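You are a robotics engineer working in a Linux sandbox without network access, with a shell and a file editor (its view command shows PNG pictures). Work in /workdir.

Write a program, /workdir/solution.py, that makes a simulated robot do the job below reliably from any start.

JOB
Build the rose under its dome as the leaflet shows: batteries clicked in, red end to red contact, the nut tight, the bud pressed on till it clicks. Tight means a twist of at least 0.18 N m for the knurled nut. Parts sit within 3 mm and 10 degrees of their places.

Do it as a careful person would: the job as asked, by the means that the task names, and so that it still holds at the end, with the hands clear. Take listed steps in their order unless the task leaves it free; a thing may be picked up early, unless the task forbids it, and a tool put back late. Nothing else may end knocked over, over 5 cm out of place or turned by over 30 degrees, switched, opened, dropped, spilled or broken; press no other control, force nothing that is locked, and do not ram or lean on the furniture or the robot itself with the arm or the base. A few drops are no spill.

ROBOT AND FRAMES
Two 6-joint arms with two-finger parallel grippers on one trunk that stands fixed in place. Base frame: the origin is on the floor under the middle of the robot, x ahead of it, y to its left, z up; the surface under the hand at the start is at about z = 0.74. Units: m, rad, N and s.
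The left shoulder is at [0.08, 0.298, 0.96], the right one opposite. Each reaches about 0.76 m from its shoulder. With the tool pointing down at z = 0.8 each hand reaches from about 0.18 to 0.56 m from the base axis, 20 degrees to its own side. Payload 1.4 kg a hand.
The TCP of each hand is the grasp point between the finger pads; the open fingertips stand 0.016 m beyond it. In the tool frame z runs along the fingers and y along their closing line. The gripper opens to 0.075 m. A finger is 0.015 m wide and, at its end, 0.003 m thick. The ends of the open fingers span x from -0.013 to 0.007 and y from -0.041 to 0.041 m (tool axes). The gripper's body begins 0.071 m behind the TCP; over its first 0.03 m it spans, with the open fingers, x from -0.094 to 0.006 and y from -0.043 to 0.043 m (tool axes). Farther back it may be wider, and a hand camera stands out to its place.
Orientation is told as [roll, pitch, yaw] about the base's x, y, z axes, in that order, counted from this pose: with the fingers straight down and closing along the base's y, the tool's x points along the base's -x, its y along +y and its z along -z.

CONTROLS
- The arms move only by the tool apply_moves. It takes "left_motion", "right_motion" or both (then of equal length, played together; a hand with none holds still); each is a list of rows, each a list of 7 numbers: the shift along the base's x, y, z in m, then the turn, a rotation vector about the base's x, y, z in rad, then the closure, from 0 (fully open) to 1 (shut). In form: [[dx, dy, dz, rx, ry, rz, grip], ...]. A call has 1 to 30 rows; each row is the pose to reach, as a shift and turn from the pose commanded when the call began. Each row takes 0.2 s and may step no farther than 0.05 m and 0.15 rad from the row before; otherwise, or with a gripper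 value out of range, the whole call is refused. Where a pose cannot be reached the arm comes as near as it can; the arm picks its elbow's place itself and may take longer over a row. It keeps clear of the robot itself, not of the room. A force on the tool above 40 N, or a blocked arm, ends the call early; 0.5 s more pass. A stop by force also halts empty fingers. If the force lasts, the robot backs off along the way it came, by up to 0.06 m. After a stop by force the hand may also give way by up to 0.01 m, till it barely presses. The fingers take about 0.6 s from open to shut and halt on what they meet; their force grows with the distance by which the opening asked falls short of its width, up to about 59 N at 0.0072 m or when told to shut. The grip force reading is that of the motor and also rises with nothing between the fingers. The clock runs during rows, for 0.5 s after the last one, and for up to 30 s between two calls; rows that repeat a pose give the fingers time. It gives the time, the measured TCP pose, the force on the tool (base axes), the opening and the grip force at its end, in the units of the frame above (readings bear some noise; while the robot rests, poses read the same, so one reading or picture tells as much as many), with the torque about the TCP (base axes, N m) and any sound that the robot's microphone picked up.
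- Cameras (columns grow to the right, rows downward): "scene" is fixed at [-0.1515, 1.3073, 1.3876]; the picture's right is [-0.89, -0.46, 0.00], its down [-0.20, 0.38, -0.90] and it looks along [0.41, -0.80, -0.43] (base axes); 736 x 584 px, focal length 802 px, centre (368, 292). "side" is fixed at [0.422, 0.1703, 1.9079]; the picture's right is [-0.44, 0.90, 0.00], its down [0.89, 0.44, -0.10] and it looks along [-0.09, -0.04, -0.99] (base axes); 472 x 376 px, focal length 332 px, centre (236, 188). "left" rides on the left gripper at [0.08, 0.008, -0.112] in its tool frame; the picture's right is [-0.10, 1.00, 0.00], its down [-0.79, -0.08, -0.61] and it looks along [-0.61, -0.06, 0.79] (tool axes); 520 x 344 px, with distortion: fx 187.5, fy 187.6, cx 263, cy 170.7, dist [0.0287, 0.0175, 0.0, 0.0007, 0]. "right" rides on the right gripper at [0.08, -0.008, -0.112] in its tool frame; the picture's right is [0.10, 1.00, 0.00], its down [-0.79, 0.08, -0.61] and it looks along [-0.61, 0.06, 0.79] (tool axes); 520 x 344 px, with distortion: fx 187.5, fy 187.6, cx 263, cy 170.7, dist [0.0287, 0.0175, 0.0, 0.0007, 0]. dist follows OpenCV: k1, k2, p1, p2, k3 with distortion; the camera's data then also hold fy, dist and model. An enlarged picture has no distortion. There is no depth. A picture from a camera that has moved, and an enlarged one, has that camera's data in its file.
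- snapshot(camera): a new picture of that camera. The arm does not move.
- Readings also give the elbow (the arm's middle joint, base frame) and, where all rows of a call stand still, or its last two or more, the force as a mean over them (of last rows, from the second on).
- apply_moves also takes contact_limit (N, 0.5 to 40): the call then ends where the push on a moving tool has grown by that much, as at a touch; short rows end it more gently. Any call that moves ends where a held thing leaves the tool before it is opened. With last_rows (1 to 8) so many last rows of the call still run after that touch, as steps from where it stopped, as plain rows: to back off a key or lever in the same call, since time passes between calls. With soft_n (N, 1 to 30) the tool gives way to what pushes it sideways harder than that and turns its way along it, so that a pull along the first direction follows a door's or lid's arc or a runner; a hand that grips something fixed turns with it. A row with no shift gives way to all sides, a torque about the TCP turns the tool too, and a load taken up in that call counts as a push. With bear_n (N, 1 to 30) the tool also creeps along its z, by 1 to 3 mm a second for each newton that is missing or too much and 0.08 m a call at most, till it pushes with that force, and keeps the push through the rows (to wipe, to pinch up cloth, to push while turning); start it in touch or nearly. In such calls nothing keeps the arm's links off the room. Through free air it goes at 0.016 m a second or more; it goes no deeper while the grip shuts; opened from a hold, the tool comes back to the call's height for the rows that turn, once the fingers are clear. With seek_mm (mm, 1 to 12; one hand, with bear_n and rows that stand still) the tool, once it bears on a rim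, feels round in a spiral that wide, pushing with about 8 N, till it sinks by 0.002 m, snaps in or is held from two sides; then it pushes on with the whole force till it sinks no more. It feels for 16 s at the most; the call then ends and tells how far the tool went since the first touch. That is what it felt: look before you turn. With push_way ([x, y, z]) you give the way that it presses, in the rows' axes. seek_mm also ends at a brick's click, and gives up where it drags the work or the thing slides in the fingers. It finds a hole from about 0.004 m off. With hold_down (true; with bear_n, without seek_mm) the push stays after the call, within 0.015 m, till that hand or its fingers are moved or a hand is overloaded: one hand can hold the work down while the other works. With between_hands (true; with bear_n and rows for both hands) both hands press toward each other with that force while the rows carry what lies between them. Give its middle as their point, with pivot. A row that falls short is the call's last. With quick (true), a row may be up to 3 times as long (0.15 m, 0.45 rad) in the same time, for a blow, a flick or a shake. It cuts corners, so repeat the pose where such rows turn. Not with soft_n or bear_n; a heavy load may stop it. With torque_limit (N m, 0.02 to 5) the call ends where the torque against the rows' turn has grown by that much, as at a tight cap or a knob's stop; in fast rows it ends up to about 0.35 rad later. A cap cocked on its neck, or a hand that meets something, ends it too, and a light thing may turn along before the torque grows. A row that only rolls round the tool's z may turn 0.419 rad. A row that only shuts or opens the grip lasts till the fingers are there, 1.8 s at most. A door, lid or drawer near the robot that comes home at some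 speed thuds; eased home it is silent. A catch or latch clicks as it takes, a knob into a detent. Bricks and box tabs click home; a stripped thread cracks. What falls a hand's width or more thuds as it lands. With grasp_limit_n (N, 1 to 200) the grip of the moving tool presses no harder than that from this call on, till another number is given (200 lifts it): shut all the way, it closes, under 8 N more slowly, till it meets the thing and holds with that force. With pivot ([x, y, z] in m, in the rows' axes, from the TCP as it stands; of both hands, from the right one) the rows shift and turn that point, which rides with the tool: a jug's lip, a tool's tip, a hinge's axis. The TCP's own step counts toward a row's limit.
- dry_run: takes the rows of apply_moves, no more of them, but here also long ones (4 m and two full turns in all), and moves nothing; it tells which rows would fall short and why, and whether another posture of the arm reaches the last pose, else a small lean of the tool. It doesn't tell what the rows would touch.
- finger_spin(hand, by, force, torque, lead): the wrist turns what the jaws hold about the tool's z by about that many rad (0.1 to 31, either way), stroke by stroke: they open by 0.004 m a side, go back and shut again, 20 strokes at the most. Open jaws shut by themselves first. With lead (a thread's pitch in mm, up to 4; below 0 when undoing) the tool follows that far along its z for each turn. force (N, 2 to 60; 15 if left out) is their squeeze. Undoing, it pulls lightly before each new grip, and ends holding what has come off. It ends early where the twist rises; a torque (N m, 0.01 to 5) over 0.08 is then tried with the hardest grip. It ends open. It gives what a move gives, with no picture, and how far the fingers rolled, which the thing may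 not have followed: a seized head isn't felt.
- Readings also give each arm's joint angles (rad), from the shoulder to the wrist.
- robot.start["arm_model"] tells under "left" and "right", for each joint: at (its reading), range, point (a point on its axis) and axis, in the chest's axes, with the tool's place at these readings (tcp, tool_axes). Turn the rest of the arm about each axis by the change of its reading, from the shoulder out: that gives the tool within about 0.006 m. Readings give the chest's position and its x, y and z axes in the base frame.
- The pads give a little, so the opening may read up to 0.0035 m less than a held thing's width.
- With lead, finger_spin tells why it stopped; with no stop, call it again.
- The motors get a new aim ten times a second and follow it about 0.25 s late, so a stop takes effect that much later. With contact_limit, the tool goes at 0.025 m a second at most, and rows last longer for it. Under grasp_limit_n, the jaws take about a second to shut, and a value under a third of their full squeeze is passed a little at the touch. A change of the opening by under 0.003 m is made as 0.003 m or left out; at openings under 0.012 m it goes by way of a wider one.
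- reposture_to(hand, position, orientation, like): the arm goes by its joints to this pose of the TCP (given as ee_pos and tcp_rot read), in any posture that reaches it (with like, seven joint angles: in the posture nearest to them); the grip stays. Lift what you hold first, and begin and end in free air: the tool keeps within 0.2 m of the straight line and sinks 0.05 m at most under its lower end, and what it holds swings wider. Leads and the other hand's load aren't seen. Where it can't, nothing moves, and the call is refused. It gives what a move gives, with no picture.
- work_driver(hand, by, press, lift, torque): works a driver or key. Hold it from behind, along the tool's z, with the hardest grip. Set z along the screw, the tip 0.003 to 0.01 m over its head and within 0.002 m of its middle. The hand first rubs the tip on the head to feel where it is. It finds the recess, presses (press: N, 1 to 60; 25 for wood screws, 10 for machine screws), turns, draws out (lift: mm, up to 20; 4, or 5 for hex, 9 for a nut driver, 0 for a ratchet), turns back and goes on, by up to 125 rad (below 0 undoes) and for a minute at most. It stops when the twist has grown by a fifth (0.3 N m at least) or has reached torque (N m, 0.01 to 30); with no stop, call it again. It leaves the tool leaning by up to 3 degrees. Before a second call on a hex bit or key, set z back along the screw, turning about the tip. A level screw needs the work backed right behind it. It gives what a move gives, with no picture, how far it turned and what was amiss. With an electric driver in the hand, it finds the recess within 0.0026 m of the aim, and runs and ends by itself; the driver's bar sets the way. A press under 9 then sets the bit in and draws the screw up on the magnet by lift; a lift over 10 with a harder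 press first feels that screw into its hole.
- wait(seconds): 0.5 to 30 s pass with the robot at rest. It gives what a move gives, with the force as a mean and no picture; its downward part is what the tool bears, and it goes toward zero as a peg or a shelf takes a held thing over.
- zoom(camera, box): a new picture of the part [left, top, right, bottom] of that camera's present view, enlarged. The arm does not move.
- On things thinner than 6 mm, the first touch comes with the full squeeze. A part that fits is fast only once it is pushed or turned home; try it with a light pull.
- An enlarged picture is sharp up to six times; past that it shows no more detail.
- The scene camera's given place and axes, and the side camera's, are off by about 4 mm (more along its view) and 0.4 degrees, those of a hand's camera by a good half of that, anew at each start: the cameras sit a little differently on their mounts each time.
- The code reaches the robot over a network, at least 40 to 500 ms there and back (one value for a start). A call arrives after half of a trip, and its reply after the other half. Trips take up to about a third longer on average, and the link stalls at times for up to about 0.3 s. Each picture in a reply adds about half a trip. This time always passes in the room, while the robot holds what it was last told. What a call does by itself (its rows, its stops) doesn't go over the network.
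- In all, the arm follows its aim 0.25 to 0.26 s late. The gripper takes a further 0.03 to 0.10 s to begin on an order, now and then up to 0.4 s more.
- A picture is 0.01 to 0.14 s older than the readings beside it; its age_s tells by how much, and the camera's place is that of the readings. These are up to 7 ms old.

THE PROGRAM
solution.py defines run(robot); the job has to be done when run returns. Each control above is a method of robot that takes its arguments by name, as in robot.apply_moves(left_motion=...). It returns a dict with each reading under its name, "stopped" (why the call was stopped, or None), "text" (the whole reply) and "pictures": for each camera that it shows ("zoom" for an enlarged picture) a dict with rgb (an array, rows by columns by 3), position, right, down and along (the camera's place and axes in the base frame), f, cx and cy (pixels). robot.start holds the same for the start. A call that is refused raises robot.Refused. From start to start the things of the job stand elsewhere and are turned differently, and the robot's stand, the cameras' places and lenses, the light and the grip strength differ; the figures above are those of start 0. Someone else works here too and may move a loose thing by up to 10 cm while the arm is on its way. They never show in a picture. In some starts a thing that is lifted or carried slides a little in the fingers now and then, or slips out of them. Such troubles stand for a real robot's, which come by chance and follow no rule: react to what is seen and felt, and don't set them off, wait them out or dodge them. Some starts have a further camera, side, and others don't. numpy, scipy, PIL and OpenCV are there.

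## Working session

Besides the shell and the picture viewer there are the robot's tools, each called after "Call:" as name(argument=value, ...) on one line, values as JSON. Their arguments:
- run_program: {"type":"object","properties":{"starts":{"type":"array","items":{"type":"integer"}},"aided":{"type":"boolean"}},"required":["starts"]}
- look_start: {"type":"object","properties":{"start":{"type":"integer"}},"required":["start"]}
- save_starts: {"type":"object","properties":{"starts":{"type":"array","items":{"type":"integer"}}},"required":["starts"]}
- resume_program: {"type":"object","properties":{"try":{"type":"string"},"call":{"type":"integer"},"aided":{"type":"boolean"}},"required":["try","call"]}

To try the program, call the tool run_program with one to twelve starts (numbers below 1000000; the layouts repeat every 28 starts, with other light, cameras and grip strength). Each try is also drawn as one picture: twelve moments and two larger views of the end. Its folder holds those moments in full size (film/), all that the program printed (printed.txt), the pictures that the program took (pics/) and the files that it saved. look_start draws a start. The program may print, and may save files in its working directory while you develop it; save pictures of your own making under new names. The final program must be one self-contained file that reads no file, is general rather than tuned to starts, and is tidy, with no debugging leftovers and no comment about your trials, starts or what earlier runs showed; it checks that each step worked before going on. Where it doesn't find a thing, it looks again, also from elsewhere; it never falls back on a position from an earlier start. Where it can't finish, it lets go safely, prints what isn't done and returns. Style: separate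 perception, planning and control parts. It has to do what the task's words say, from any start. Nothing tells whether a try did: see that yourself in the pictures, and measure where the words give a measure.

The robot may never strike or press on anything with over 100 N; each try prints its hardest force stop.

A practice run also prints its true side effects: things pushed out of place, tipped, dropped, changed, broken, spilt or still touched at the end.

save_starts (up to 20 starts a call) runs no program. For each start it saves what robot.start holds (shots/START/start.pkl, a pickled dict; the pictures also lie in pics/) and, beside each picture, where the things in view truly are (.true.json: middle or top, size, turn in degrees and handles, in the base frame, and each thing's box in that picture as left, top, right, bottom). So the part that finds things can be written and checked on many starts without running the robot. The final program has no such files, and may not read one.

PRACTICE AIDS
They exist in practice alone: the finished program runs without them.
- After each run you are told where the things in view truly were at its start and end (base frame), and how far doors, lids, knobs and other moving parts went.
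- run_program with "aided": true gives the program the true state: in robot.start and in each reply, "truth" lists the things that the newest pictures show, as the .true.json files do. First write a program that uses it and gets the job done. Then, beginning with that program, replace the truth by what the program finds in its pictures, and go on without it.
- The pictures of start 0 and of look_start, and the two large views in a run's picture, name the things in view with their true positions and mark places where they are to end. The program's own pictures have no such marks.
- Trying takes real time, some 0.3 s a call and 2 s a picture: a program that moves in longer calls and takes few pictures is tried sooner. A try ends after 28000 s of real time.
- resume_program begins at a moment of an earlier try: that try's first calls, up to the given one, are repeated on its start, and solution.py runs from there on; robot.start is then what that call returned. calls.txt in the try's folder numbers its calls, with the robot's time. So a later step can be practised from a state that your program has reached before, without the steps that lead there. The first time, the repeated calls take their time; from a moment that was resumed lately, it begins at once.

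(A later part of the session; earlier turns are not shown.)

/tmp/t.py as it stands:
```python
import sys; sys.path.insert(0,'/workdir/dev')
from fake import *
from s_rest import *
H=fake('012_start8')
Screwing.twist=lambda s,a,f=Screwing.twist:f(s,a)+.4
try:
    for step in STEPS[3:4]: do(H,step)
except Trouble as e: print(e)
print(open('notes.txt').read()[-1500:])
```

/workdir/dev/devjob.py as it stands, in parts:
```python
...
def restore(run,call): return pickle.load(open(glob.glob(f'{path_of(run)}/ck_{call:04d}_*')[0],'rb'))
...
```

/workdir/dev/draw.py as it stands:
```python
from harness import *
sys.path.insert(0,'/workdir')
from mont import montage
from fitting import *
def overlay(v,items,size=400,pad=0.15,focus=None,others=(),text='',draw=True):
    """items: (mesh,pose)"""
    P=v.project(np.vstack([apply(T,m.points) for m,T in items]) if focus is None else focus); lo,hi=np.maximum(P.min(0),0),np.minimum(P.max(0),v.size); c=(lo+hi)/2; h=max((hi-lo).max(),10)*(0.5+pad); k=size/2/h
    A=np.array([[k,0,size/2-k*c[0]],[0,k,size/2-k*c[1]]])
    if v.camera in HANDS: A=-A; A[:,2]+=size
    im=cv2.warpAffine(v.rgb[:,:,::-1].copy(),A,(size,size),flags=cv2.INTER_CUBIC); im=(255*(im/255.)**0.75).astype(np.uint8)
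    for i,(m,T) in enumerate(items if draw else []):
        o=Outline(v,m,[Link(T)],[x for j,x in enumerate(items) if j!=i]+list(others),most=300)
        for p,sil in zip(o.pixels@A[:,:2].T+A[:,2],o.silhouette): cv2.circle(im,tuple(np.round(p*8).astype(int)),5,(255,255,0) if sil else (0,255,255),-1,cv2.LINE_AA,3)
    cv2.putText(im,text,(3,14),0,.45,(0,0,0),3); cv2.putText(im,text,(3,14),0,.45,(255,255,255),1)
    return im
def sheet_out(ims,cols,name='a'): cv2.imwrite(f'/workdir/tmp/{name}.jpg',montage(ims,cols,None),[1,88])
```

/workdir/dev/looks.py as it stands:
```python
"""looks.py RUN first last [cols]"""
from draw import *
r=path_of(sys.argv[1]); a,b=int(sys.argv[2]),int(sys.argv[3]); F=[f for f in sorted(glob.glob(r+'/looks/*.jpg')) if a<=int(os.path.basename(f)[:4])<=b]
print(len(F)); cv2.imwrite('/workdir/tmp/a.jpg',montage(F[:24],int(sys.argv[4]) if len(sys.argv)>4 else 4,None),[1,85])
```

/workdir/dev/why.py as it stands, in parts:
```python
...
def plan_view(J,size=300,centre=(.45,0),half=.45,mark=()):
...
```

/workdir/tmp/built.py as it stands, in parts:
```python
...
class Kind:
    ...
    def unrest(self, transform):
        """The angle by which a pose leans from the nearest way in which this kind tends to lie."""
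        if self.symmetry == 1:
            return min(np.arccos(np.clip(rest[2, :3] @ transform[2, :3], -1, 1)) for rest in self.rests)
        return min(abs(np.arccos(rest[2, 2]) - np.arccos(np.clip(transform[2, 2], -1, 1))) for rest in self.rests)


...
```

```bash
cd /workdir; export OMP_NUM_THREADS=1; ls runs/036_start45 | head -40; cat dev/harness.py | head -80; cat dev/why.py; cat src/sight.py
```

```text
calls.txt
ck_0100_start.pkl
ck_0129_backbattery.pkl
ck_0155_frontbattery.pkl
ck_0183_cover.pkl
ck_0311_nut.pkl
ck_0351_stem.pkl
ck_0390_frontleaf.pkl
ck_0430_leftleaf.pkl
ck_0478_rightleaf.pkl
ck_0505_calyx.pkl
ck_0539_backpetal.pkl
ck_0575_rightpetal.pkl
ck_0647_leftpetal.pkl
film
film.png
looks
notes.txt
pics
printed.txt
replies.pkl
solution.py
"""dev: record and replay"""
import sys; sys.path.insert(0,'/workdir/src')
import pickle,time,os,glob,cv2,traceback
import numpy as np
np.set_printoptions(precision=4,suppress=True,linewidth=200)
import copyreg,shapes,colours
copyreg.pickle(shapes.Kind,lambda k:k.name.upper().replace(' ','_'))
copyreg.pickle(colours.Palette,lambda p:(colours.Palette,(p.tint,)))
def strip(r): return {k:({c:{a:b for a,b in p.items() if a!='rgb'} for c,p in v.items()} if k=='pictures' else v) for k,v in r.items()}
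class Recorder:
    def __init__(s,robot,first=0):
        s.r=robot; s.start=robot.start; s.Refused=robot.Refused; s.n=first; s.t=0; s.f=open('replies.pkl','wb'); pickle.dump((first,'start',{},strip(robot.start)),s.f)
    def __getattr__(s,name):
        if name.startswith('__'): raise AttributeError(name)
        def call(**kw):
            try: r=getattr(s.r,name)(**kw)
            except s.Refused as e:
                s.n+=1; pickle.dump((s.n,name,kw,{'refused':str(e)}),s.f); s.f.flush(); raise
            s.n+=1; s.t=r.get('t',s.t); pickle.dump((s.n,name,kw,strip(r)),s.f); s.f.flush(); return r
        return call
def records(run):
    out=[]
    with open(f'{run}/replies.pkl','rb') as f:
        while True:
            try: out.append(pickle.load(f))
            except EOFError: return out
def path_of(run): return run if run.startswith('/') else sorted(glob.glob(f'/workdir/runs/{run}*'))[-1]
def picture_files(run,log):
    calls=[n for n,name,kw,r in log[1:] if r.get('pictures')]
    files=sorted((f for f in glob.glob(run+'/pics/*.png') if not os.path.basename(f).startswith('000_')),key=lambda f:int(os.path.basename(f).split('_')[0]))
    if len(files)!=len(calls): print('pictures',len(files),'calls',len(calls))
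    return dict(zip(calls[::-1],files[::-1]))
class End(BaseException): pass
class Replay:
    class Refused(Exception): pass
    def __init__(s,run,after=None):
        s.t=0; s.run=path_of(run); s.log=records(s.run); s.files=picture_files(s.run,s.log); s.i=0 if after is None else after-s.log[0][0]; s.n=s.log[s.i][0]; s.start=s.full(s.log[s.i]); s.base=s.log[0][0]
    def full(s,rec):
        n,name,kw,r=rec
        for c,p in (r.get('pictures') or {}).items():
            f=s.files.get(n,f'{s.run}/pics/000_{c}.png')
            if os.path.exists(f): r={**r,'pictures':{**r['pictures'],c:{**p,'rgb':cv2.imread(f)[:,:,::-1].copy()}}}
        return r
    def __getattr__(s,name):
        if name.startswith('__'): raise AttributeError(name)
        def call(**kw):
            s.i+=1
            if s.i>=len(s.log): raise End('end of record')
            rec=s.log[s.i]; s.n=rec[0]
            if rec[1]!=name or rec[2].get('camera')!=kw.get('camera'): raise End(f'call {rec[0]}: recorded {rec[1]} {rec[2].get("camera")}, asked {name} {kw.get("camera")}')
            if 'refused' in rec[3]: raise s.Refused(rec[3]['refused'])
            return s.full(rec)
        return call
"""why.py RUN: where the dry run got stuck"""
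from fake import *
def plan_view(J,size=300,centre=(.45,0),half=.45,mark=()):
    im=np.full((size,size,3),235,np.uint8); k=size/2/half; tris=[]
    C={RED:(40,40,200),GREEN:(40,140,40),BROWN:(30,60,110),WOOD:(120,180,210),BRASS:(0,190,220),PINK:(180,130,240),DARK:(30,30,30),WHITE:(255,255,255),GLASS:(230,220,200)}
    for t in J.bench.things:
        m=t.kind.mesh; P=apply(t.pose,m.points)
        for f,c in zip(m.faces,m.colours):
            p=P[f]; n=unit(np.cross(p[1]-p[0],p[2]-p[0])+1e-15); tris.append((p[:,2].mean(),p,tuple(float(x)*(.55+.45*abs(n[2])) for x in C.get(c,(128,128,128)))))
    px=lambda p:np.round(np.stack([size/2-k*(p[...,1]-centre[1]),size/2-k*(p[...,0]-centre[0])],-1)*8).astype(np.int32)
    for z,p,c in sorted(tris,key=lambda t:t[0]): cv2.fillConvexPoly(im,px(p),c,cv2.LINE_AA,3)
    for t in mark: cv2.circle(im,tuple(px(t.middle)),int(8*k*.04),(255,0,255),1,cv2.LINE_AA,3)
    return im
def stuck(run):
    J=pickle.load(open(f'/workdir/tmp/fake/{run}/stuck.pkl','rb')); return J,J.next_step()
if __name__=='__main__':
    ims=[]
    for run in sys.argv[1:]:
        J,step=stuck(run); T=[t for t in J.bench.of(step.kind) if not isinstance(t.holder,Thing)]
        for t in T:
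            pl=J.planner(t,step); s=''
            for h in HANDS:
                P=Picks(J.models[h],pl.obstacles[h],t.pose@t.kind.turns,pl.grasps,0.05); ok=np.flatnonzero(P.least<np.inf); good=[i for i in ok[np.argsort(P.least[ok])][:400] if P.best(i)]
                d,p=pl.onward(h); s+=f' | {h} r={np.linalg.norm(t.middle[:2]-J.models[h].chain.foot[:2]):.2f} reach {len(ok)} free {len(good)} direct {sum(d[good]<np.inf)} pass {sum(p[good]<np.inf)} down {sum(pl.put_down_bounds(h)[good]<3)} seat {bool(lowest(pl.places[h].least,pl.places[h].best,60))}'
            print(run[4:],step.name,t.middle.round(2),'unrest %.0f'%(t.kind.unrest(t.pose)/DEG),s,flush=True)
            im=plan_view(J,300,t.middle[:2],.12,[t]); cv2.putText(im,run[4:],(3,14),0,.45,(0,0,0),1); ims.append(im)
    sheet_out(ims[:20],5)
import copy
import itertools
import numpy as np
from geometry import *
from kinematics import *
from shapes import *
from robotshape import *
from fitting import *
from spotting import *
from bench import *
from control import *
from cameras import *

# ----------------------------------------------------------------------------
# Close looks: parts, what they go into and the hands, all fitted to the same pictures.
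# ----------------------------------------------------------------------------
WIDE = (5 * MM, 2.5 * MM, 1.3 * MM, 0.8 * MM)
CERTAIN, LIKELY, POSSIBLE = 0.68, 0.52, 0.42
STANDING = spread([2 * MM, 2 * MM, 0.3 * MM], [3e-3, 3e-3, 2 * DEG])
ADRIFT = spread([8 * MM, 8 * MM, 0.3 * MM], [3e-3, 3e-3, 2 * DEG])
SLIDES = 12 * MM * np.array([0 * UP, X_AXIS, -X_AXIS, Y_AXIS, -Y_AXIS])
SEATED = spread([0.25 * MM, 0.25 * MM, 0.4 * MM], [1.2 * DEG, 1.2 * DEG, 2.5 * DEG])


def loose(kind, shift=4 * MM, angle=8 * DEG):
    return free_link(kind, np.eye(4), shift, angle).covariance


def built_doubts(thing):
    """The doubts about a built-in part and all that carries it."""
    return {thing: STANDING} if thing.holder is None else {**built_doubts(thing.holder), thing: SEATED}


def neighbour_doubts(bench, holder, spot):
    """The doubts about what carries a part, and about the other parts that it carries near this spot."""
    return {**built_doubts(holder), **{thing: SEATED for thing in bench.things
                                       if thing.holder is holder and np.linalg.norm(thing.middle - spot) < 0.035}}


def marks_on(thing, below=np.inf):
    """A few points spread over a thing, up to this height over its lowest."""
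    points = apply(thing.pose, thing.kind.mesh.scatter(4 * MM)[0])
    points = points[points[:, 2] < points[:, 2].min() + below]
    return points[::len(points) // 30 + 1]


def swung(thing):
    """Poses in the hand to which a part may have swung between the fingertips."""
    tips = pose((FINGERTIP - 4 * MM) * UP)
    return [tips @ at(pitch=angle) @ inverse(tips) @ thing.local for angle in ((4, -4, 9, -9) if thing.kind is DOME else (12, -12))]


def box(centre, radius):
    return centre + radius * np.vstack([np.eye(3), -np.eye(3)])


def hole_spin(view, base):
    """The angle by which the dark, square hole in the base's post shows turned against the base's pose; 0 if it is unclear."""
    across = np.arange(-6, 6.1, 0.25)
    cells = np.ravel(across[:, None] + 1j * across)
    points = apply(base.pose, np.column_stack([cells.real, cells.imag, np.full(len(cells), POST_TOP)]) * MM)
    light = view.sample(view.project(points)[None])[0].sum(1)
    hole, face = np.median(light[abs(cells) < 2]), np.median(light[abs(abs(cells) - 5.5) < 0.5])
    dark = cells[(light < (hole + face) / 2) & (abs(cells) < 5.8)]
    if hole > 0.75 * face or not 0.75 < len(dark) * 0.25 ** 2 / 6.5 ** 2 < 1.3:
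        return 0.0
    corners = (dark - dark.mean()) ** 4
    note("hole %.2f %.2f %.2f" % (hole / face, len(dark) / 16 / 42.25, abs(corners.sum()) / abs(corners).sum()))  # dev
    return np.angle(-corners.sum()) / 4 * (abs(corners.sum()) > 0.25 * abs(corners).sum())


class Look:
    """The outcome of a fit; nothing changes until it is adopted."""

    def __init__(self, fit, links, tools):
        self.fit, self.links, self.tools = fit, links, tools

    def agreement(self, *things):
        shares, counts = np.transpose([self.fit.agreement(self.links[thing]) for thing in things])
        return shares @ counts / max(counts.sum(), 25)

    def misplaced(self, thing):
        """Whether the things that were fitted beside this one should show, but do not."""
        others = [other for other in self.links if other is not thing]
        return sum(self.fit.agreement(self.links[other])[1] for other in others) > 60 and self.agreement(*others) < 0.35

    def adopt(self):
        for thing, link in self.links.items():
            thing.local = link.pose
        return self

    def correction(self, arm):
        """What turns a pose among the things into the pose that this arm has to be sent to."""
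        stance = next(stance for stance in self.tools if stance.model is arm.model)
        return stance.tool @ inverse(self.tools[stance].pose)


class Sight:
    def __init__(self, rig, cameras, bench):
        self.rig, self.cameras, self.bench = rig, cameras, bench

    def eye(self, camera):
        return self.cameras.lens(camera).pose[:3, 3]

    def worth(self, lens, marks, eyes, stances):
        """How much a camera adds to the views of these marks that were had from these other places."""
        middle = marks.mean(0)
        way = lens.pose[:3, 3] - middle
        clear = lens.inside(lens.project(marks), 8) & (way @ lens.pose[:3, 2] < 0)
        if not clear.any():
            return 0.0
        others = [thing.shape for thing in self.bench.things if np.linalg.norm(thing.middle - middle) > 0.03]
        clear &= ~meets(lens, marks, others + robot_shapes(stances), 5 * MM)[0]
        crossing = min((np.linalg.norm(np.cross(unit(way), unit(eye - middle))) for eye in eyes), default=1)
        return min(1, lens.focal * SHARPEST_ZOOM * MM / np.linalg.norm(way) / 2.5) * clear.mean() * crossing

    def witnesses(self, main, marks):
        """The other cameras with their worth, the best first."""
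        worths = {camera: self.worth(self.cameras.lens(camera), marks, [self.eye(main)], self.rig.stances())
                  for camera in self.cameras.lenses if camera != main}
        return sorted(worths.items(), key=lambda entry: -entry[1])

    def worth_from(self, hand, joints, marks, eyes):
        """The worth that this hand's camera would have at another posture."""
        model = self.rig.arms[hand].model
        stances = {**self.rig.stances(), hand: Stance(model, joints - model.values[model.ZERO], np.zeros(6), 0.02)}
        lens = copy.copy(self.cameras.lens(hand))
        lens.links = [Link(model.forward(joints) @ model.camera_in_tool)]
        return self.worth(lens, marks, eyes, stances)

    def pictures(self, main, marks, points, more=1):
        """Enlarged pictures that hold these points, from the main camera and those that add most on the marks."""
        cameras = [main] + [camera for camera, worth in self.witnesses(main, marks)[:more] if worth > 0.12]
        views = [self.cameras.enlarge(camera, points) for camera in cameras]
        return [view for view in views if view]

    def examine(self, views, doubts, reaches=WIDE, guesses=None):
        """Fits these things, each within its doubt of where it is on its holder, or of a guess at that."""
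        tools = self.cameras.calibration.place(views)
        links = {thing: Link((guesses or {}).get(thing, thing.local), doubt) for thing, doubt in doubts.items()}

        def chain(holder, view):
            if holder is None:
                return []
            if not isinstance(holder, Thing):
                return [tools[view.stances[holder.hand]]]
            return chain(holder.holder, view) + [links.get(holder) or Link(holder.local)]

        middle = np.mean([thing.middle for thing in doubts], 0)
        sightings = [(view, thing.kind.mesh, chain(thing, view)) for view in views for thing in doubts]
        sightings += [(view, fingers_shape(stance.width), [tools[stance]]) for view in views for stance in view.stances.values()
                      if np.linalg.norm(stance.tool[:3, 3] - middle) < 0.25]
        scenery = {view: self.bench.scenery(middle, *doubts) + robot_shapes(view.stances, False) for view in views}
        return Look(Fit(sightings, scenery.get).solve(reaches), links, tools)

    def anchor(self, views, doubts):
        """As examine; if the base, with what is built on it, has slid, it is followed."""
        look, base = self.examine(views, doubts), next((thing for thing in doubts if thing.kind is BASE), None)
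        built = [thing for thing in doubts if thing is base or thing.holder in doubts]
        if base and look.agreement(*built) < LIKELY:
            for shift in SLIDES:
                wide = self.examine(views, {**doubts, base: ADRIFT}, (12 * MM, 8 * MM, *WIDE), {base: shifted(base.local, shift)})
                note("slid?", shift, "%.2f %.2f" % (look.agreement(*built), wide.agreement(*built)), wide.links[base].pose[:3, 3] - base.local[:3, 3])  # dev
                if wide.agreement(*built) > max(LIKELY, look.agreement(*built) + 0.15):
                    base.local = wide.links[base].pose
                    return self.examine(views, doubts)
        return look

    def locate(self, views, thing, doubts, guesses=()):
        """As anchor; if the thing is not surely where it is expected, these guesses and the poses near it are tried."""

        def trials():
            yield from guesses
            holder = thing.pose @ inverse(thing.local)
            for found in itertools.islice(nearby_poses(thing.kind, thing.pose, views, self.bench.scenery(thing.middle, thing)), 5):
                yield inverse(holder) @ found

        best = self.anchor(views, doubts)
        merit = best.agreement(thing) + 0.04
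        for guess in trials() if merit < CERTAIN + 0.04 else ():
            look = self.examine(views, {**doubts, thing: loose(thing.kind)}, WIDE, {thing: guess})
            if look.agreement(thing) > merit:
                best, merit = look, look.agreement(thing)
                if merit > CERTAIN + 0.08:
                    break
        return best
```

```bash
cd /workdir; export OMP_NUM_THREADS=1; python3 dev/looks.py 036_start45 576 616 4; ls runs/036_start45/film; cat > dev/t2.py <<'E'
from why import *
J=restore('036_start45',575); ims=[plan_view(J,420,(.54,.28),.14)]
for t in J.bench.things:
    if t.holder is None: print(t.kind.name,(t.middle*1e3).round(1),round(t.agreement,2), round(t.kind.unrest(t.pose)/DEG))
J=restore('036_start45',647); ims+=[plan_view(J,420,(.54,.28),.14)]
print()
for t in J.bench.things:
    if t.holder is None: print(t.kind.name,(t.middle*1e3).round(1),round(t.agreement,2))
cv2.imwrite('/workdir/tmp/b.jpg',np.hstack(ims))
for h,m in J.models.items(): print(h,(m.values.reshape(6,6)*1e3).round(0))
E
cd dev; python3 t2.py
```

```text
8
00_0s.png
01_48s.png
02_117s.png
03_183s.png
04_294s.png
05_442s.png
06_625s.png
07_711s.png
08_798s.png
09_918s.png
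10_942s.png
11_973s.png
tray [477.9 467.3 752.2] 1.0 0
near board [362.4 151.8 753.3] 1.0 0
far board [511.7 146.5 754. ] 1.0 0
cradle [ 353.1 -274.6  748.7] 1.0 0
leaflet [ 766.1 -106.6  877.5] 1.0 0
dome [ 543.7 -443.1  830.9] 1.0 0
large ring [598.1  28.4 761.5] 0.78 0
small ring [592.4 306.3 758.5] 0.75 2
petal [546.6 312.7 743.9] 0.77 5
petal [608.9 282.9 744. ] 0.81 2
bud [297.8 322.7 749. ] 0.59 3
base [ 458.4 -104.9  767.4] 1.0 0

tray [477.9 467.3 752.2] 1.0
near board [362.4 151.8 753.3] 1.0
cradle [ 353.1 -274.6  748.7] 1.0
leaflet [ 766.1 -106.6  877.5] 1.0
dome [ 543.7 -443.1  830.9] 1.0
large ring [598.1  28.4 761.5] 0.78
small ring [591.3 305.5 758.9] 0.75
far board [517.6 238.8 754. ] 1.0
petal [543.1 311.9 745.4] 0.43
bud [297.8 322.7 749. ] 0.59
base [ 458.3 -105.9  767.8] 1.0
left [[  -2.   -2.    1.   -3.   -3.    3.]
 [  -8.   10.  -16.   67.  -17.    3.]
 [   0.    1.    1.    4.    5.   -0.]
 [   0.    0.   -0.    2.    1.   -0.]
 [-329.  -87.  -71.  -42.  -42. -105.]
 [  16.    5.   -3.   -3.  -15.    0.]]
right [[  -1.   -2.    0.   -5.   -0.    3.]
 [   4.   32.  -21.  -91.   11.   -2.]
 [   0.   -0.    1.    7.    4.   -0.]
 [   0.   -0.   -0.    1.   -3.   -0.]
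 [-611.  -55.   28.  -15.  222. -420.]
 [ -22.    3.    3.   -4.  -21.    0.]]
```

View /workdir/tmp/a.jpg

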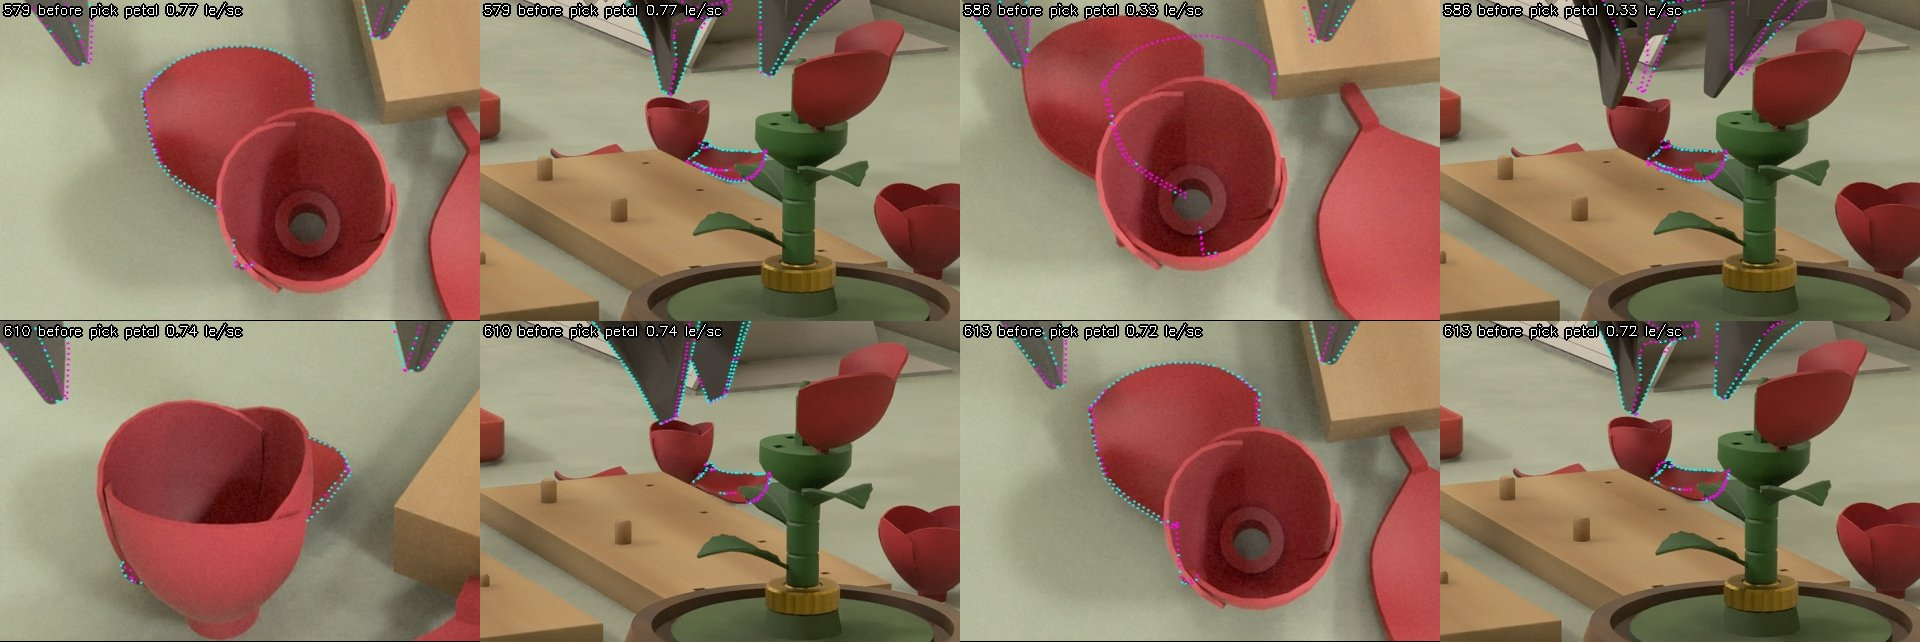

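View /workdir/tmp/b.jpg

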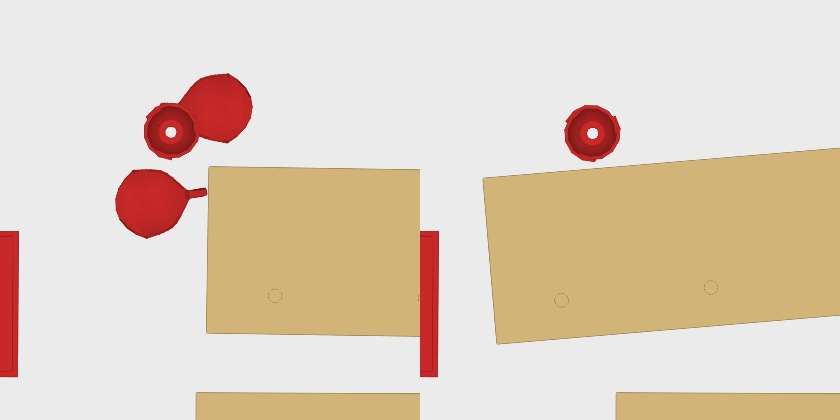

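```bash
cd /workdir; cat src/calibration.py src/survey.py src/cameras.py; cat dev/resurvey.py dev/t.py
```

```text
import itertools
import cv2
import numpy as np
from scipy.linalg import block_diag
from geometry import *
from kinematics import *
from armmodel import *
from views import *
from fitting import *
from robotshape import *

# ----------------------------------------------------------------------------
# Calibration: the arms' errors and the fixed cameras' places, from pictures of the bench.
# ----------------------------------------------------------------------------


def triangulate(origins, rays):
    """The point nearest to these rays, and how widely they cross."""
    across = np.eye(3) - rays[:, :, None] * rays[:, None, :]
    total = across.sum(0)
    point = np.linalg.solve(total + 1e-9 * np.eye(3), (across @ origins[:, :, None]).sum(0)[:, 0])
    return point, np.linalg.eigvalsh(total)[0] / len(rays)


class Calibration:
    """Bundle adjustment over picture features, with the cameras tied to the arm models."""

    def __init__(self):
        self.arms = {hand: ArmModel(hand) for hand in HANDS}
        self.fixed = {}
        self.views, self.features, self.links = [], [], []
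        self.points = np.zeros((0, 3))

    def tool_link(self, stance):
        slopes = stance.model.chain.jacobian(stance.true_joints)
        return Link.upright(stance.tool, (slopes * JOINT_SCATTER ** 2) @ slopes.T + spread(1.2 * MM, 3e-3))

    def place(self, views):
        """Hangs the views on their true poses as far as known; gives the tool link for each stance."""
        stances = {stance for view in views for stance in view.stances.values()}
        tools, stands = {stance: self.tool_link(stance) for stance in stances}, {}
        for view in views:
            if view.camera in HANDS:
                view.links = [tools[view.stances[view.camera]], Link(self.arms[view.camera].camera_in_tool)]
            else:
                stand = Link(nudged(view.given, self.fixed.get(view.camera, np.zeros(6))), spread(0.7 * MM, 7e-4))
                view.links = [stands.setdefault(view.camera, stand)]
        return tools

    def pin(self, views):
        """Hangs the views rigidly on their poses as far as known."""
        self.place(views)
        for view in views:
            view.links = [Link(view.pose)]
            view.forget()

    def level(self, bench):
        """Moves the arms and cameras as one, so that what was found at this pose lies at the origin."""
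        back = inverse(bench)
        for arm in self.arms.values():
            foot = pose(arm.chain.foot)
            arm.values[arm.FOOT] = difference(back @ arm.foot @ foot, foot)
        for view in {view.camera: view for view in self.views if view.camera not in HANDS}.values():
            self.fixed[view.camera] = difference(back @ nudged(view.given, self.fixed[view.camera]), view.given)
        self.points = apply(back, self.points)

    def seat_camera(self, hand, views):
        """Finds the hand's camera against its own fingers."""
        arm = self.arms[hand]
        seat = Link(arm.mount, arm.doubt[arm.SEAT, arm.SEAT].copy())
        for view in views:
            view.links = [seat]
        fingers = [Link(np.eye(4))]
        fit = Fit([(view, fingers_shape(view.stances[hand].width), fingers) for view in views],
                  lambda view: [(PALM, np.eye(4))]).solve([6 * MM, 4 * MM, 2 * MM, 1.2 * MM])
        if fit.agreement(fingers[0])[0] > 0.4:
            arm.values[arm.SEAT] = arm.expected[arm.SEAT] = difference(inverse(arm.mount) @ seat.pose, np.eye(4))
            arm.doubt[arm.SEAT, arm.SEAT] = 2 * seat.posterior + spread(0.2 * MM, 1e-3)

    def add(self, view):
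        margin = int(view.focal * (0.025 if view.camera in HANDS else 0.015))
        mask = np.uint8(~view.covered(robot_shapes(view.stances), margin))
        sift = cv2.SIFT_create(nfeatures=900, contrastThreshold=0.02, enable_precise_upscale=True)
        keys, words = sift.detectAndCompute(cv2.cvtColor(view.rgb, cv2.COLOR_RGB2GRAY), mask)
        if len(keys) < 15:
            return
        pixels, sizes = np.array([key.pt for key in keys]), np.array([key.size for key in keys])
        self.views.append(view)
        self.features.append((pixels, sizes, np.sqrt(words / words.sum(1, keepdims=True))))
        last = len(self.views) - 1
        for other in range(last):
            if view.camera in HANDS or view.camera != self.views[other].camera:
                self.links += [((other, i), (last, j)) for i, j in self._match(other, last)]

    def _match(self, a, b):
        (pixels_a, _, words_a), (pixels_b, _, words_b) = self.features[a], self.features[b]
        likeness = words_a @ words_b.T
        rows = np.arange(len(likeness))
        best, mutual = likeness.argmax(1), likeness.argmax(0)
        first = likeness[rows, best]
        likeness[rows, best] = 0
        sure = (1 - first < 0.64 * (1 - likeness.max(1))) & (mutual[best] == rows)
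        view_a, view_b = self.views[a], self.views[b]
        line = unit(view_b.pose[:3, 3] - view_a.pose[:3, 3])
        skewness = (np.cross(view_a.rays(pixels_a), line) * view_b.rays(pixels_b[best])).sum(1)
        rows = rows[sure & (abs(skewness) < 0.2)]
        if len(rows) < 12:
            return []
        slack = 1.2 * np.sqrt(max(view_a.focal, view_b.focal) / min(view_a.focal, view_b.focal))
        _, kept = cv2.findFundamentalMat(pixels_a[rows], pixels_b[best[rows]], cv2.FM_RANSAC, slack, 0.99, 300)
        if kept is None or kept.sum() < 12:
            return []
        return [(i, best[i]) for i in rows[kept.ravel() > 0]]

    def _tracks(self):
        parent = {}

        def root(key):
            while parent.setdefault(key, key) != key:
                parent[key] = key = parent[parent[key]]
            return key

        for a, b in self.links:
            parent[root(a)] = root(b)
        groups = {}
        for key in list(parent):
            groups.setdefault(root(key), []).append(key)
        return [group for group in groups.values() if 3 <= len(group) == len({index for index, _ in group})]

    def _sightings(self):
        """Points, and for each sighting: view, point, pixel and weight."""
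        points, rows = [], []
        for track in self._tracks():
            origins = np.array([self.views[v].pose[:3, 3] for v, _ in track])
            rays = np.array([self.views[v].rays(self.features[v][0][i]) for v, i in track])
            point, crossing = triangulate(origins, rays)
            if crossing > 0.004 and ((point - origins) * rays).sum(1).min() > 0.05:
                rows += [(v, len(points), *self.features[v][0][i], 1 / max(1, self.features[v][1][i] / 4))
                         for v, i in track]
                points.append(point)
        rows = np.array(rows).reshape(-1, 5)
        return np.array(points), rows[:, 0].astype(int), rows[:, 1].astype(int), rows[:, 2:4], rows[:, 4]

    def _cameras(self, values, blocks):
        """Puts the views where these values say; gives their poses' slopes by the values."""
        slopes = np.zeros((len(self.views), 6, len(values)))
        for hand in HANDS:
            self.arms[hand].values = values[blocks[hand]].copy()
        for index, view in enumerate(self.views):
            if view.camera in HANDS:
                scatter = values[blocks[index]]
                stance = view.stances[view.camera]
                placed, by_values, by_joints = self.arms[view.camera].camera(stance.joints + scatter, stance.lag)
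                slopes[index, :, blocks[view.camera]], slopes[index, :, blocks[index]] = by_values, by_joints
            else:
                self.fixed[view.camera] = values[blocks[view.camera]].copy()
                placed = nudged(view.given, self.fixed[view.camera])
                slopes[index, :, blocks[view.camera]] = np.eye(6)
            view.links = [Link(placed)]
        return slopes.reshape(-1, len(values))

    def adjust(self, scales):
        """Solves with an ever narrower robust loss; gives the number of good sightings for each hand."""
        points, seen_in, seen_point, pixels, trust = self._sightings()
        if len(points) < 30:
            return dict.fromkeys(HANDS, 0)
        unknowns = {hand: (arm.values, arm.expected, arm.doubt) for hand, arm in self.arms.items()}
        for index, view in enumerate(self.views):
            if view.camera in HANDS:
                unknowns[index] = (np.zeros(6), np.zeros(6), np.diag(JOINT_SCATTER ** 2))
            else:
                unknowns[view.camera] = (self.fixed.get(view.camera, np.zeros(6)), np.zeros(6), spread(4 * MM, 0.35 * DEG))
        values, usual, doubts = zip(*unknowns.values())
        values, usual, belief = np.concatenate(values), np.concatenate(usual), inverse(block_diag(*doubts))
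        ends = itertools.accumulate(len(entry[0]) for entry in unknowns.values())
        blocks = {key: slice(end - len(entry[0]), end) for (key, entry), end in zip(unknowns.items(), ends)}
        count = len(self.views)
        for scale in scales:
            slopes = self._cameras(values, blocks)
            misses, by_point, by_camera = np.zeros((len(pixels), 2)), np.zeros((len(pixels), 2, 3)), np.zeros((len(pixels), 2, 6))
            for index, view in enumerate(self.views):
                mine = seen_in == index
                there = points[seen_point[mine]]
                misses[mine], by_point[mine] = view.project(there) - pixels[mine], view.pixel_slopes(there)
                by_camera[mine, :, 3:] = np.cross(by_point[mine], (there - view.pose[:3, 3])[:, None])
            by_camera[..., :3] = -by_point
            sizes = np.linalg.norm(misses, axis=1) * trust
            weights = trust / np.hypot(1, sizes / scale) / max(scale / 2, 0.25)
            misses *= weights[:, None]
            by_point *= weights[:, None, None]
            by_camera *= weights[:, None, None]
            point_t, camera_t = by_point.transpose(0, 2, 1), by_camera.transpose(0, 2, 1)
            point_info, point_pull = np.tile(10 * np.eye(3), (len(points), 1, 1)), np.zeros((len(points), 3, 1))
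            camera_info, camera_pull = np.zeros((count, 6, 6)), np.zeros((count, 6, 1))
            mixed = np.zeros((count, len(points), 6, 3))
            np.add.at(point_info, seen_point, point_t @ by_point)
            np.add.at(point_pull, seen_point, point_t @ misses[..., None])
            np.add.at(camera_info, seen_in, camera_t @ by_camera)
            np.add.at(camera_pull, seen_in, camera_t @ misses[..., None])
            mixed[seen_in, seen_point] = camera_t @ by_point
            point_spread = np.linalg.inv(point_info)
            gain = (mixed @ point_spread).transpose(0, 2, 1, 3).reshape(6 * count, -1)
            mixed = mixed.transpose(0, 2, 1, 3).reshape(6 * count, -1)
            reduced = -gain @ mixed.T
            for index in range(count):
                reduced[6 * index:6 * index + 6, 6 * index:6 * index + 6] += camera_info[index]
            information = slopes.T @ reduced @ slopes + belief
            pull = slopes.T @ (camera_pull.ravel() - gain @ point_pull.ravel()) + belief @ (values - usual)
            step = -np.linalg.solve(information, pull)
            values = values + step
            points = points - (point_spread @ (point_pull + (mixed.T @ slopes @ step).reshape(-1, 3, 1)))[..., 0]
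        self._cameras(values, blocks)
        good = sizes < 1
        self.points = points[np.bincount(seen_point[good], minlength=len(points)) >= 3]
        cameras = np.array([view.camera for view in self.views])
        return {hand: int((cameras[seen_in[good]] == hand).sum()) for hand in HANDS}

    def solve(self):
        self.adjust([20, 20, 10, 10, 5, 3, 2, 1.5])
        return self.adjust([3, 2, 1, 1, 0.6, 0.5, 0.5, 0.5, 0.5])
import numpy as np
from geometry import *
from kinematics import *
from shapes import *
from bench import *
from planner import *

# ----------------------------------------------------------------------------
# The first round of pictures, from high above the bench.
# ----------------------------------------------------------------------------
SURVEY_POSTURES = np.array([
    [-0.18, -0.01, 1.93, 1.37, 0.99, 0.40], [-0.39, 0.69, 0.65, 1.40, 1.09, 1.48], [0.93, -0.93, 2.29, 1.19, 2.24, 1.56],
    [0.66, -0.30, 2.07, 0.85, 1.58, 0.56], [-0.46, -0.10, 1.88, 1.20, 1.01, -1.23], [-1.34, -0.21, 2.05, 0.71, 0.76, -1.86],
    [-1.09, 0.17, 1.64, 1.04, 0.91, -1.77], [-0.40, 0.80, 0.66, 1.37, 1.18, -1.84], [0.07, 0.44, 1.45, 0.91, 2.19, -1.94],
    [0.50, 0.10, 0.95, 1.39, 1.32, -1.02], [0.09, 0.44, 1.25, 1.29, 0.99, -1.61], [0.13, 0.15, 1.79, 0.50, 1.07, -0.57]])
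BENCH = np.stack(np.meshgrid(np.arange(0.18, 0.81, 0.03), np.arange(-0.66, 0.76, 0.03), [TABLE_HEIGHT + 0.01]), -1).reshape(-1, 3)


def survey(rig, cameras):
    """Gives the pictures for the calibration, all pictures of the bench, and those of each hand's own fingers."""
    whole, enlarged, fingers = [], [], {}
    for arm in rig.arms.values():
        arm.closure = 0.8
    for index, posture in enumerate(SURVEY_POSTURES):
        rig.follow({hand: [posture] for hand in HANDS})
        for hand in HANDS:
            rig.regain(hand)
            whole.append(cameras.take(hand))
            enlarged += cameras.beyond_fingers(hand)
            if index == 0:
                fingers[hand] = [whole[-1], cameras.enlarge(hand, apply(rig.arms[hand].pose, [[0, 0, 0.03], [0, 0, -0.065]]))]
    rig.follow({hand: [PARKED] for hand in HANDS})
    for camera in cameras.fixed:
        whole += [cameras.take(camera)] + cameras.tiles(camera, BENCH, 2.6)
    return whole, whole + enlarged, fingers


def calibrate(cameras, whole, views, fingers):
    """Finds the arms' errors and the cameras' places; gives how many features each hand's pictures shared."""
    calibration = cameras.calibration
    cameras.balance([view for view in views if view.camera not in HANDS or view not in whole])
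    for view in whole + sum(fingers.values(), []):
        view.palette = cameras.palettes[view.camera]
    for hand in HANDS:
        calibration.seat_camera(hand, fingers[hand])
    calibration.place(whole)
    for view in whole:
        calibration.add(view)
    return calibration.solve()


def first_look(rig, cameras):
    """Calibrates the robot and finds what is on the bench."""
    whole, views, fingers = survey(rig, cameras)
    calibration, bench = cameras.calibration, Bench()
    calibrate(cameras, whole, views, fingers)
    calibration.pin(views)
    chart = Chart(views, BENCH_LOW, BENCH_HIGH)
    bench.find_table(chart)
    calibration.level(bench.find_flat_things(chart))
    calibration.pin(views)
    chart = Chart(views, BENCH_LOW, BENCH_HIGH)
    bench.find_leaflet(calibration.points, views)
    bench.find_tall_things(chart)
    bench.find_small_parts(chart)
    for thing in bench.of(BASE) + bench.of(CALYX):
        thing.pose = spun_to_marks(thing.kind, thing.pose, best_views(views, thing.middle, thing.kind.mesh.radius, 8))
    calibration.views = calibration.features = calibration.links = []
    return bench
import numpy as np
from geometry import *
from kinematics import *
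from views import *
from shapes import *

# ----------------------------------------------------------------------------
# Taking pictures.
# ----------------------------------------------------------------------------
SHARPEST_ZOOM = 6


class Cameras:
    """Takes whole and enlarged pictures."""

    def __init__(self, rig, calibration):
        self.rig, self.calibration = rig, calibration
        self.lenses = {name: View(name, picture, rig.stances()) for name, picture in rig.robot.start["pictures"].items()}
        self.fixed = [name for name in self.lenses if name not in HANDS]
        self.palettes = {}

    def balance(self, views):
        """Learns each camera's colour cast from these pictures of the bench."""
        for camera in self.lenses:
            self.palettes[camera] = Palette(table_tint([view.rgb for view in views if view.camera == camera]))
        for view in views:
            view.palette = self.palettes[view.camera]

    def take(self, camera, box=None):
        if box is None:
            picture = self.rig.call("snapshot", camera=camera)["pictures"][camera]
        else:
            picture = self.rig.call("zoom", camera=camera, box=[float(edge) for edge in box])["pictures"]["zoom"]
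        view = View(camera, picture, self.rig.stances())
        view.palette = self.palettes.get(camera)
        self.calibration.place([view])
        return view

    def lens(self, camera):
        """The camera's whole view as it stands now; only its geometry is up to date."""
        view = self.lenses[camera]
        view.stances = self.rig.stances()
        self.calibration.pin([view])
        return view

    def enlarge(self, camera, points):
        """A picture that just holds these points, or None if they are out of view."""
        lens = self.lens(camera)
        pixels = lens.project(points)
        if not lens.inside(pixels.mean(0), 4):
            return None
        low, high = np.clip([pixels.min(0), pixels.max(0)], 0, lens.size)
        span = lens.size * np.clip(((high - low) / lens.size).max() * 1.1, 1 / SHARPEST_ZOOM, 1)
        corner = np.clip((low + high - span) / 2, 0, lens.size - span)
        return self.take(camera, [*corner, *(corner + span)])

    def beyond_fingers(self, hand):
        """The upper half of a hand camera's view, enlarged."""
        width, height = self.lenses[hand].size
        return [self.take(hand, [left, 0, left + width / 2, height / 2]) for left in (0, width / 2)]

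    def tiles(self, camera, points, zoom):
        """Enlarged pictures that between them show these points."""
        lens = self.lens(camera)
        pixels = lens.project(points)
        pixels = pixels[lens.inside(pixels)]
        span, views = lens.size / zoom, []
        corners = np.stack(np.meshgrid(*np.linspace(0, lens.size - span, 16).T), -1).reshape(-1, 2)
        shown = ((pixels[:, None] >= corners) & (pixels[:, None] <= corners + span)).all(-1)
        while shown.sum(0).max(initial=0) > 0.03 * len(pixels):
            best = shown.sum(0).argmax()
            views.append(self.take(camera, [*corners[best], *(corners[best] + span)]))
            shown = shown[~shown[:, best]]
        return views
"""dev: the survey with fresh code, against what was found before"""
from devjob import *
run=sys.argv[1]; f=f'/workdir/tmp/lay/J{run}.pkl'
old=pickle.load(open(f,'rb'))[0] if os.path.exists(f) else pickle.load(open(glob.glob(path_of(run)+'/ck_*_start.pkl')[0],'rb'))
t=time.time(); R=Replay(run); J=Job(R); J.rig.robot=None; pickle.dump((J,R.start['pictures']),open(f,'wb'))
out=[]
for x in J.bench.things:
    d=min([np.linalg.norm(x.middle-o.middle) for o in old.bench.of(x.kind)],default=1)
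    if d>.003 or x.agreement<.5: out.append(f'{x.kind.name} {d*1e3:.0f}mm {x.agreement:.2f}')
print(run,'%.0fs'%(time.time()-t),[x.pose[:2,3].round(3) for x in J.bench.of(LEAFLET)],'lacks',[k.name for k in {s.kind for s in STEPS} if J.bench.lacks(k)],out)
from devjob import *
import survey as S
def surveyed(run):
    robot=Replay(run); calibration=Calibration(); rig=Rig(robot,calibration.arms); cameras=Cameras(rig,calibration)
    whole,views,fingers=S.survey(rig,cameras)
    bench=Bench(); S.calibrate(cameras,whole,views,fingers); calibration.pin(views)
    chart=Chart(views,BENCH_LOW,BENCH_HIGH); bench.find_table(chart); calibration.level(bench.find_flat_things(chart)); calibration.pin(views)
    chart=Chart(views,BENCH_LOW,BENCH_HIGH); bench.find_leaflet(calibration.points,views); bench.find_tall_things(chart)
    return bench,chart,views
if __name__=='__main__':
    bench,chart,views=surveyed(sys.argv[1])
    ims=[]
    for c in (RED,DARK):
        sh=cv2.GaussianBlur(chart.shares([c],PART_HEIGHTS),(0,0),1); ims.append(sh)
        for p in ([.617,-.192],[.458,-.394]):
            m=chart.under(np.array([[*p,0]]),.024); print(c,p,chart.peak(sh*m))
    cv2.imwrite('../tmp/a.jpg',cv2.resize(np.vstack(ims)*255,None,fx=2.5,fy=2.5))
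    pickle.dump((bench,views),open('../tmp/sv.pkl','wb'))
    bench.find_small_parts(chart)
```

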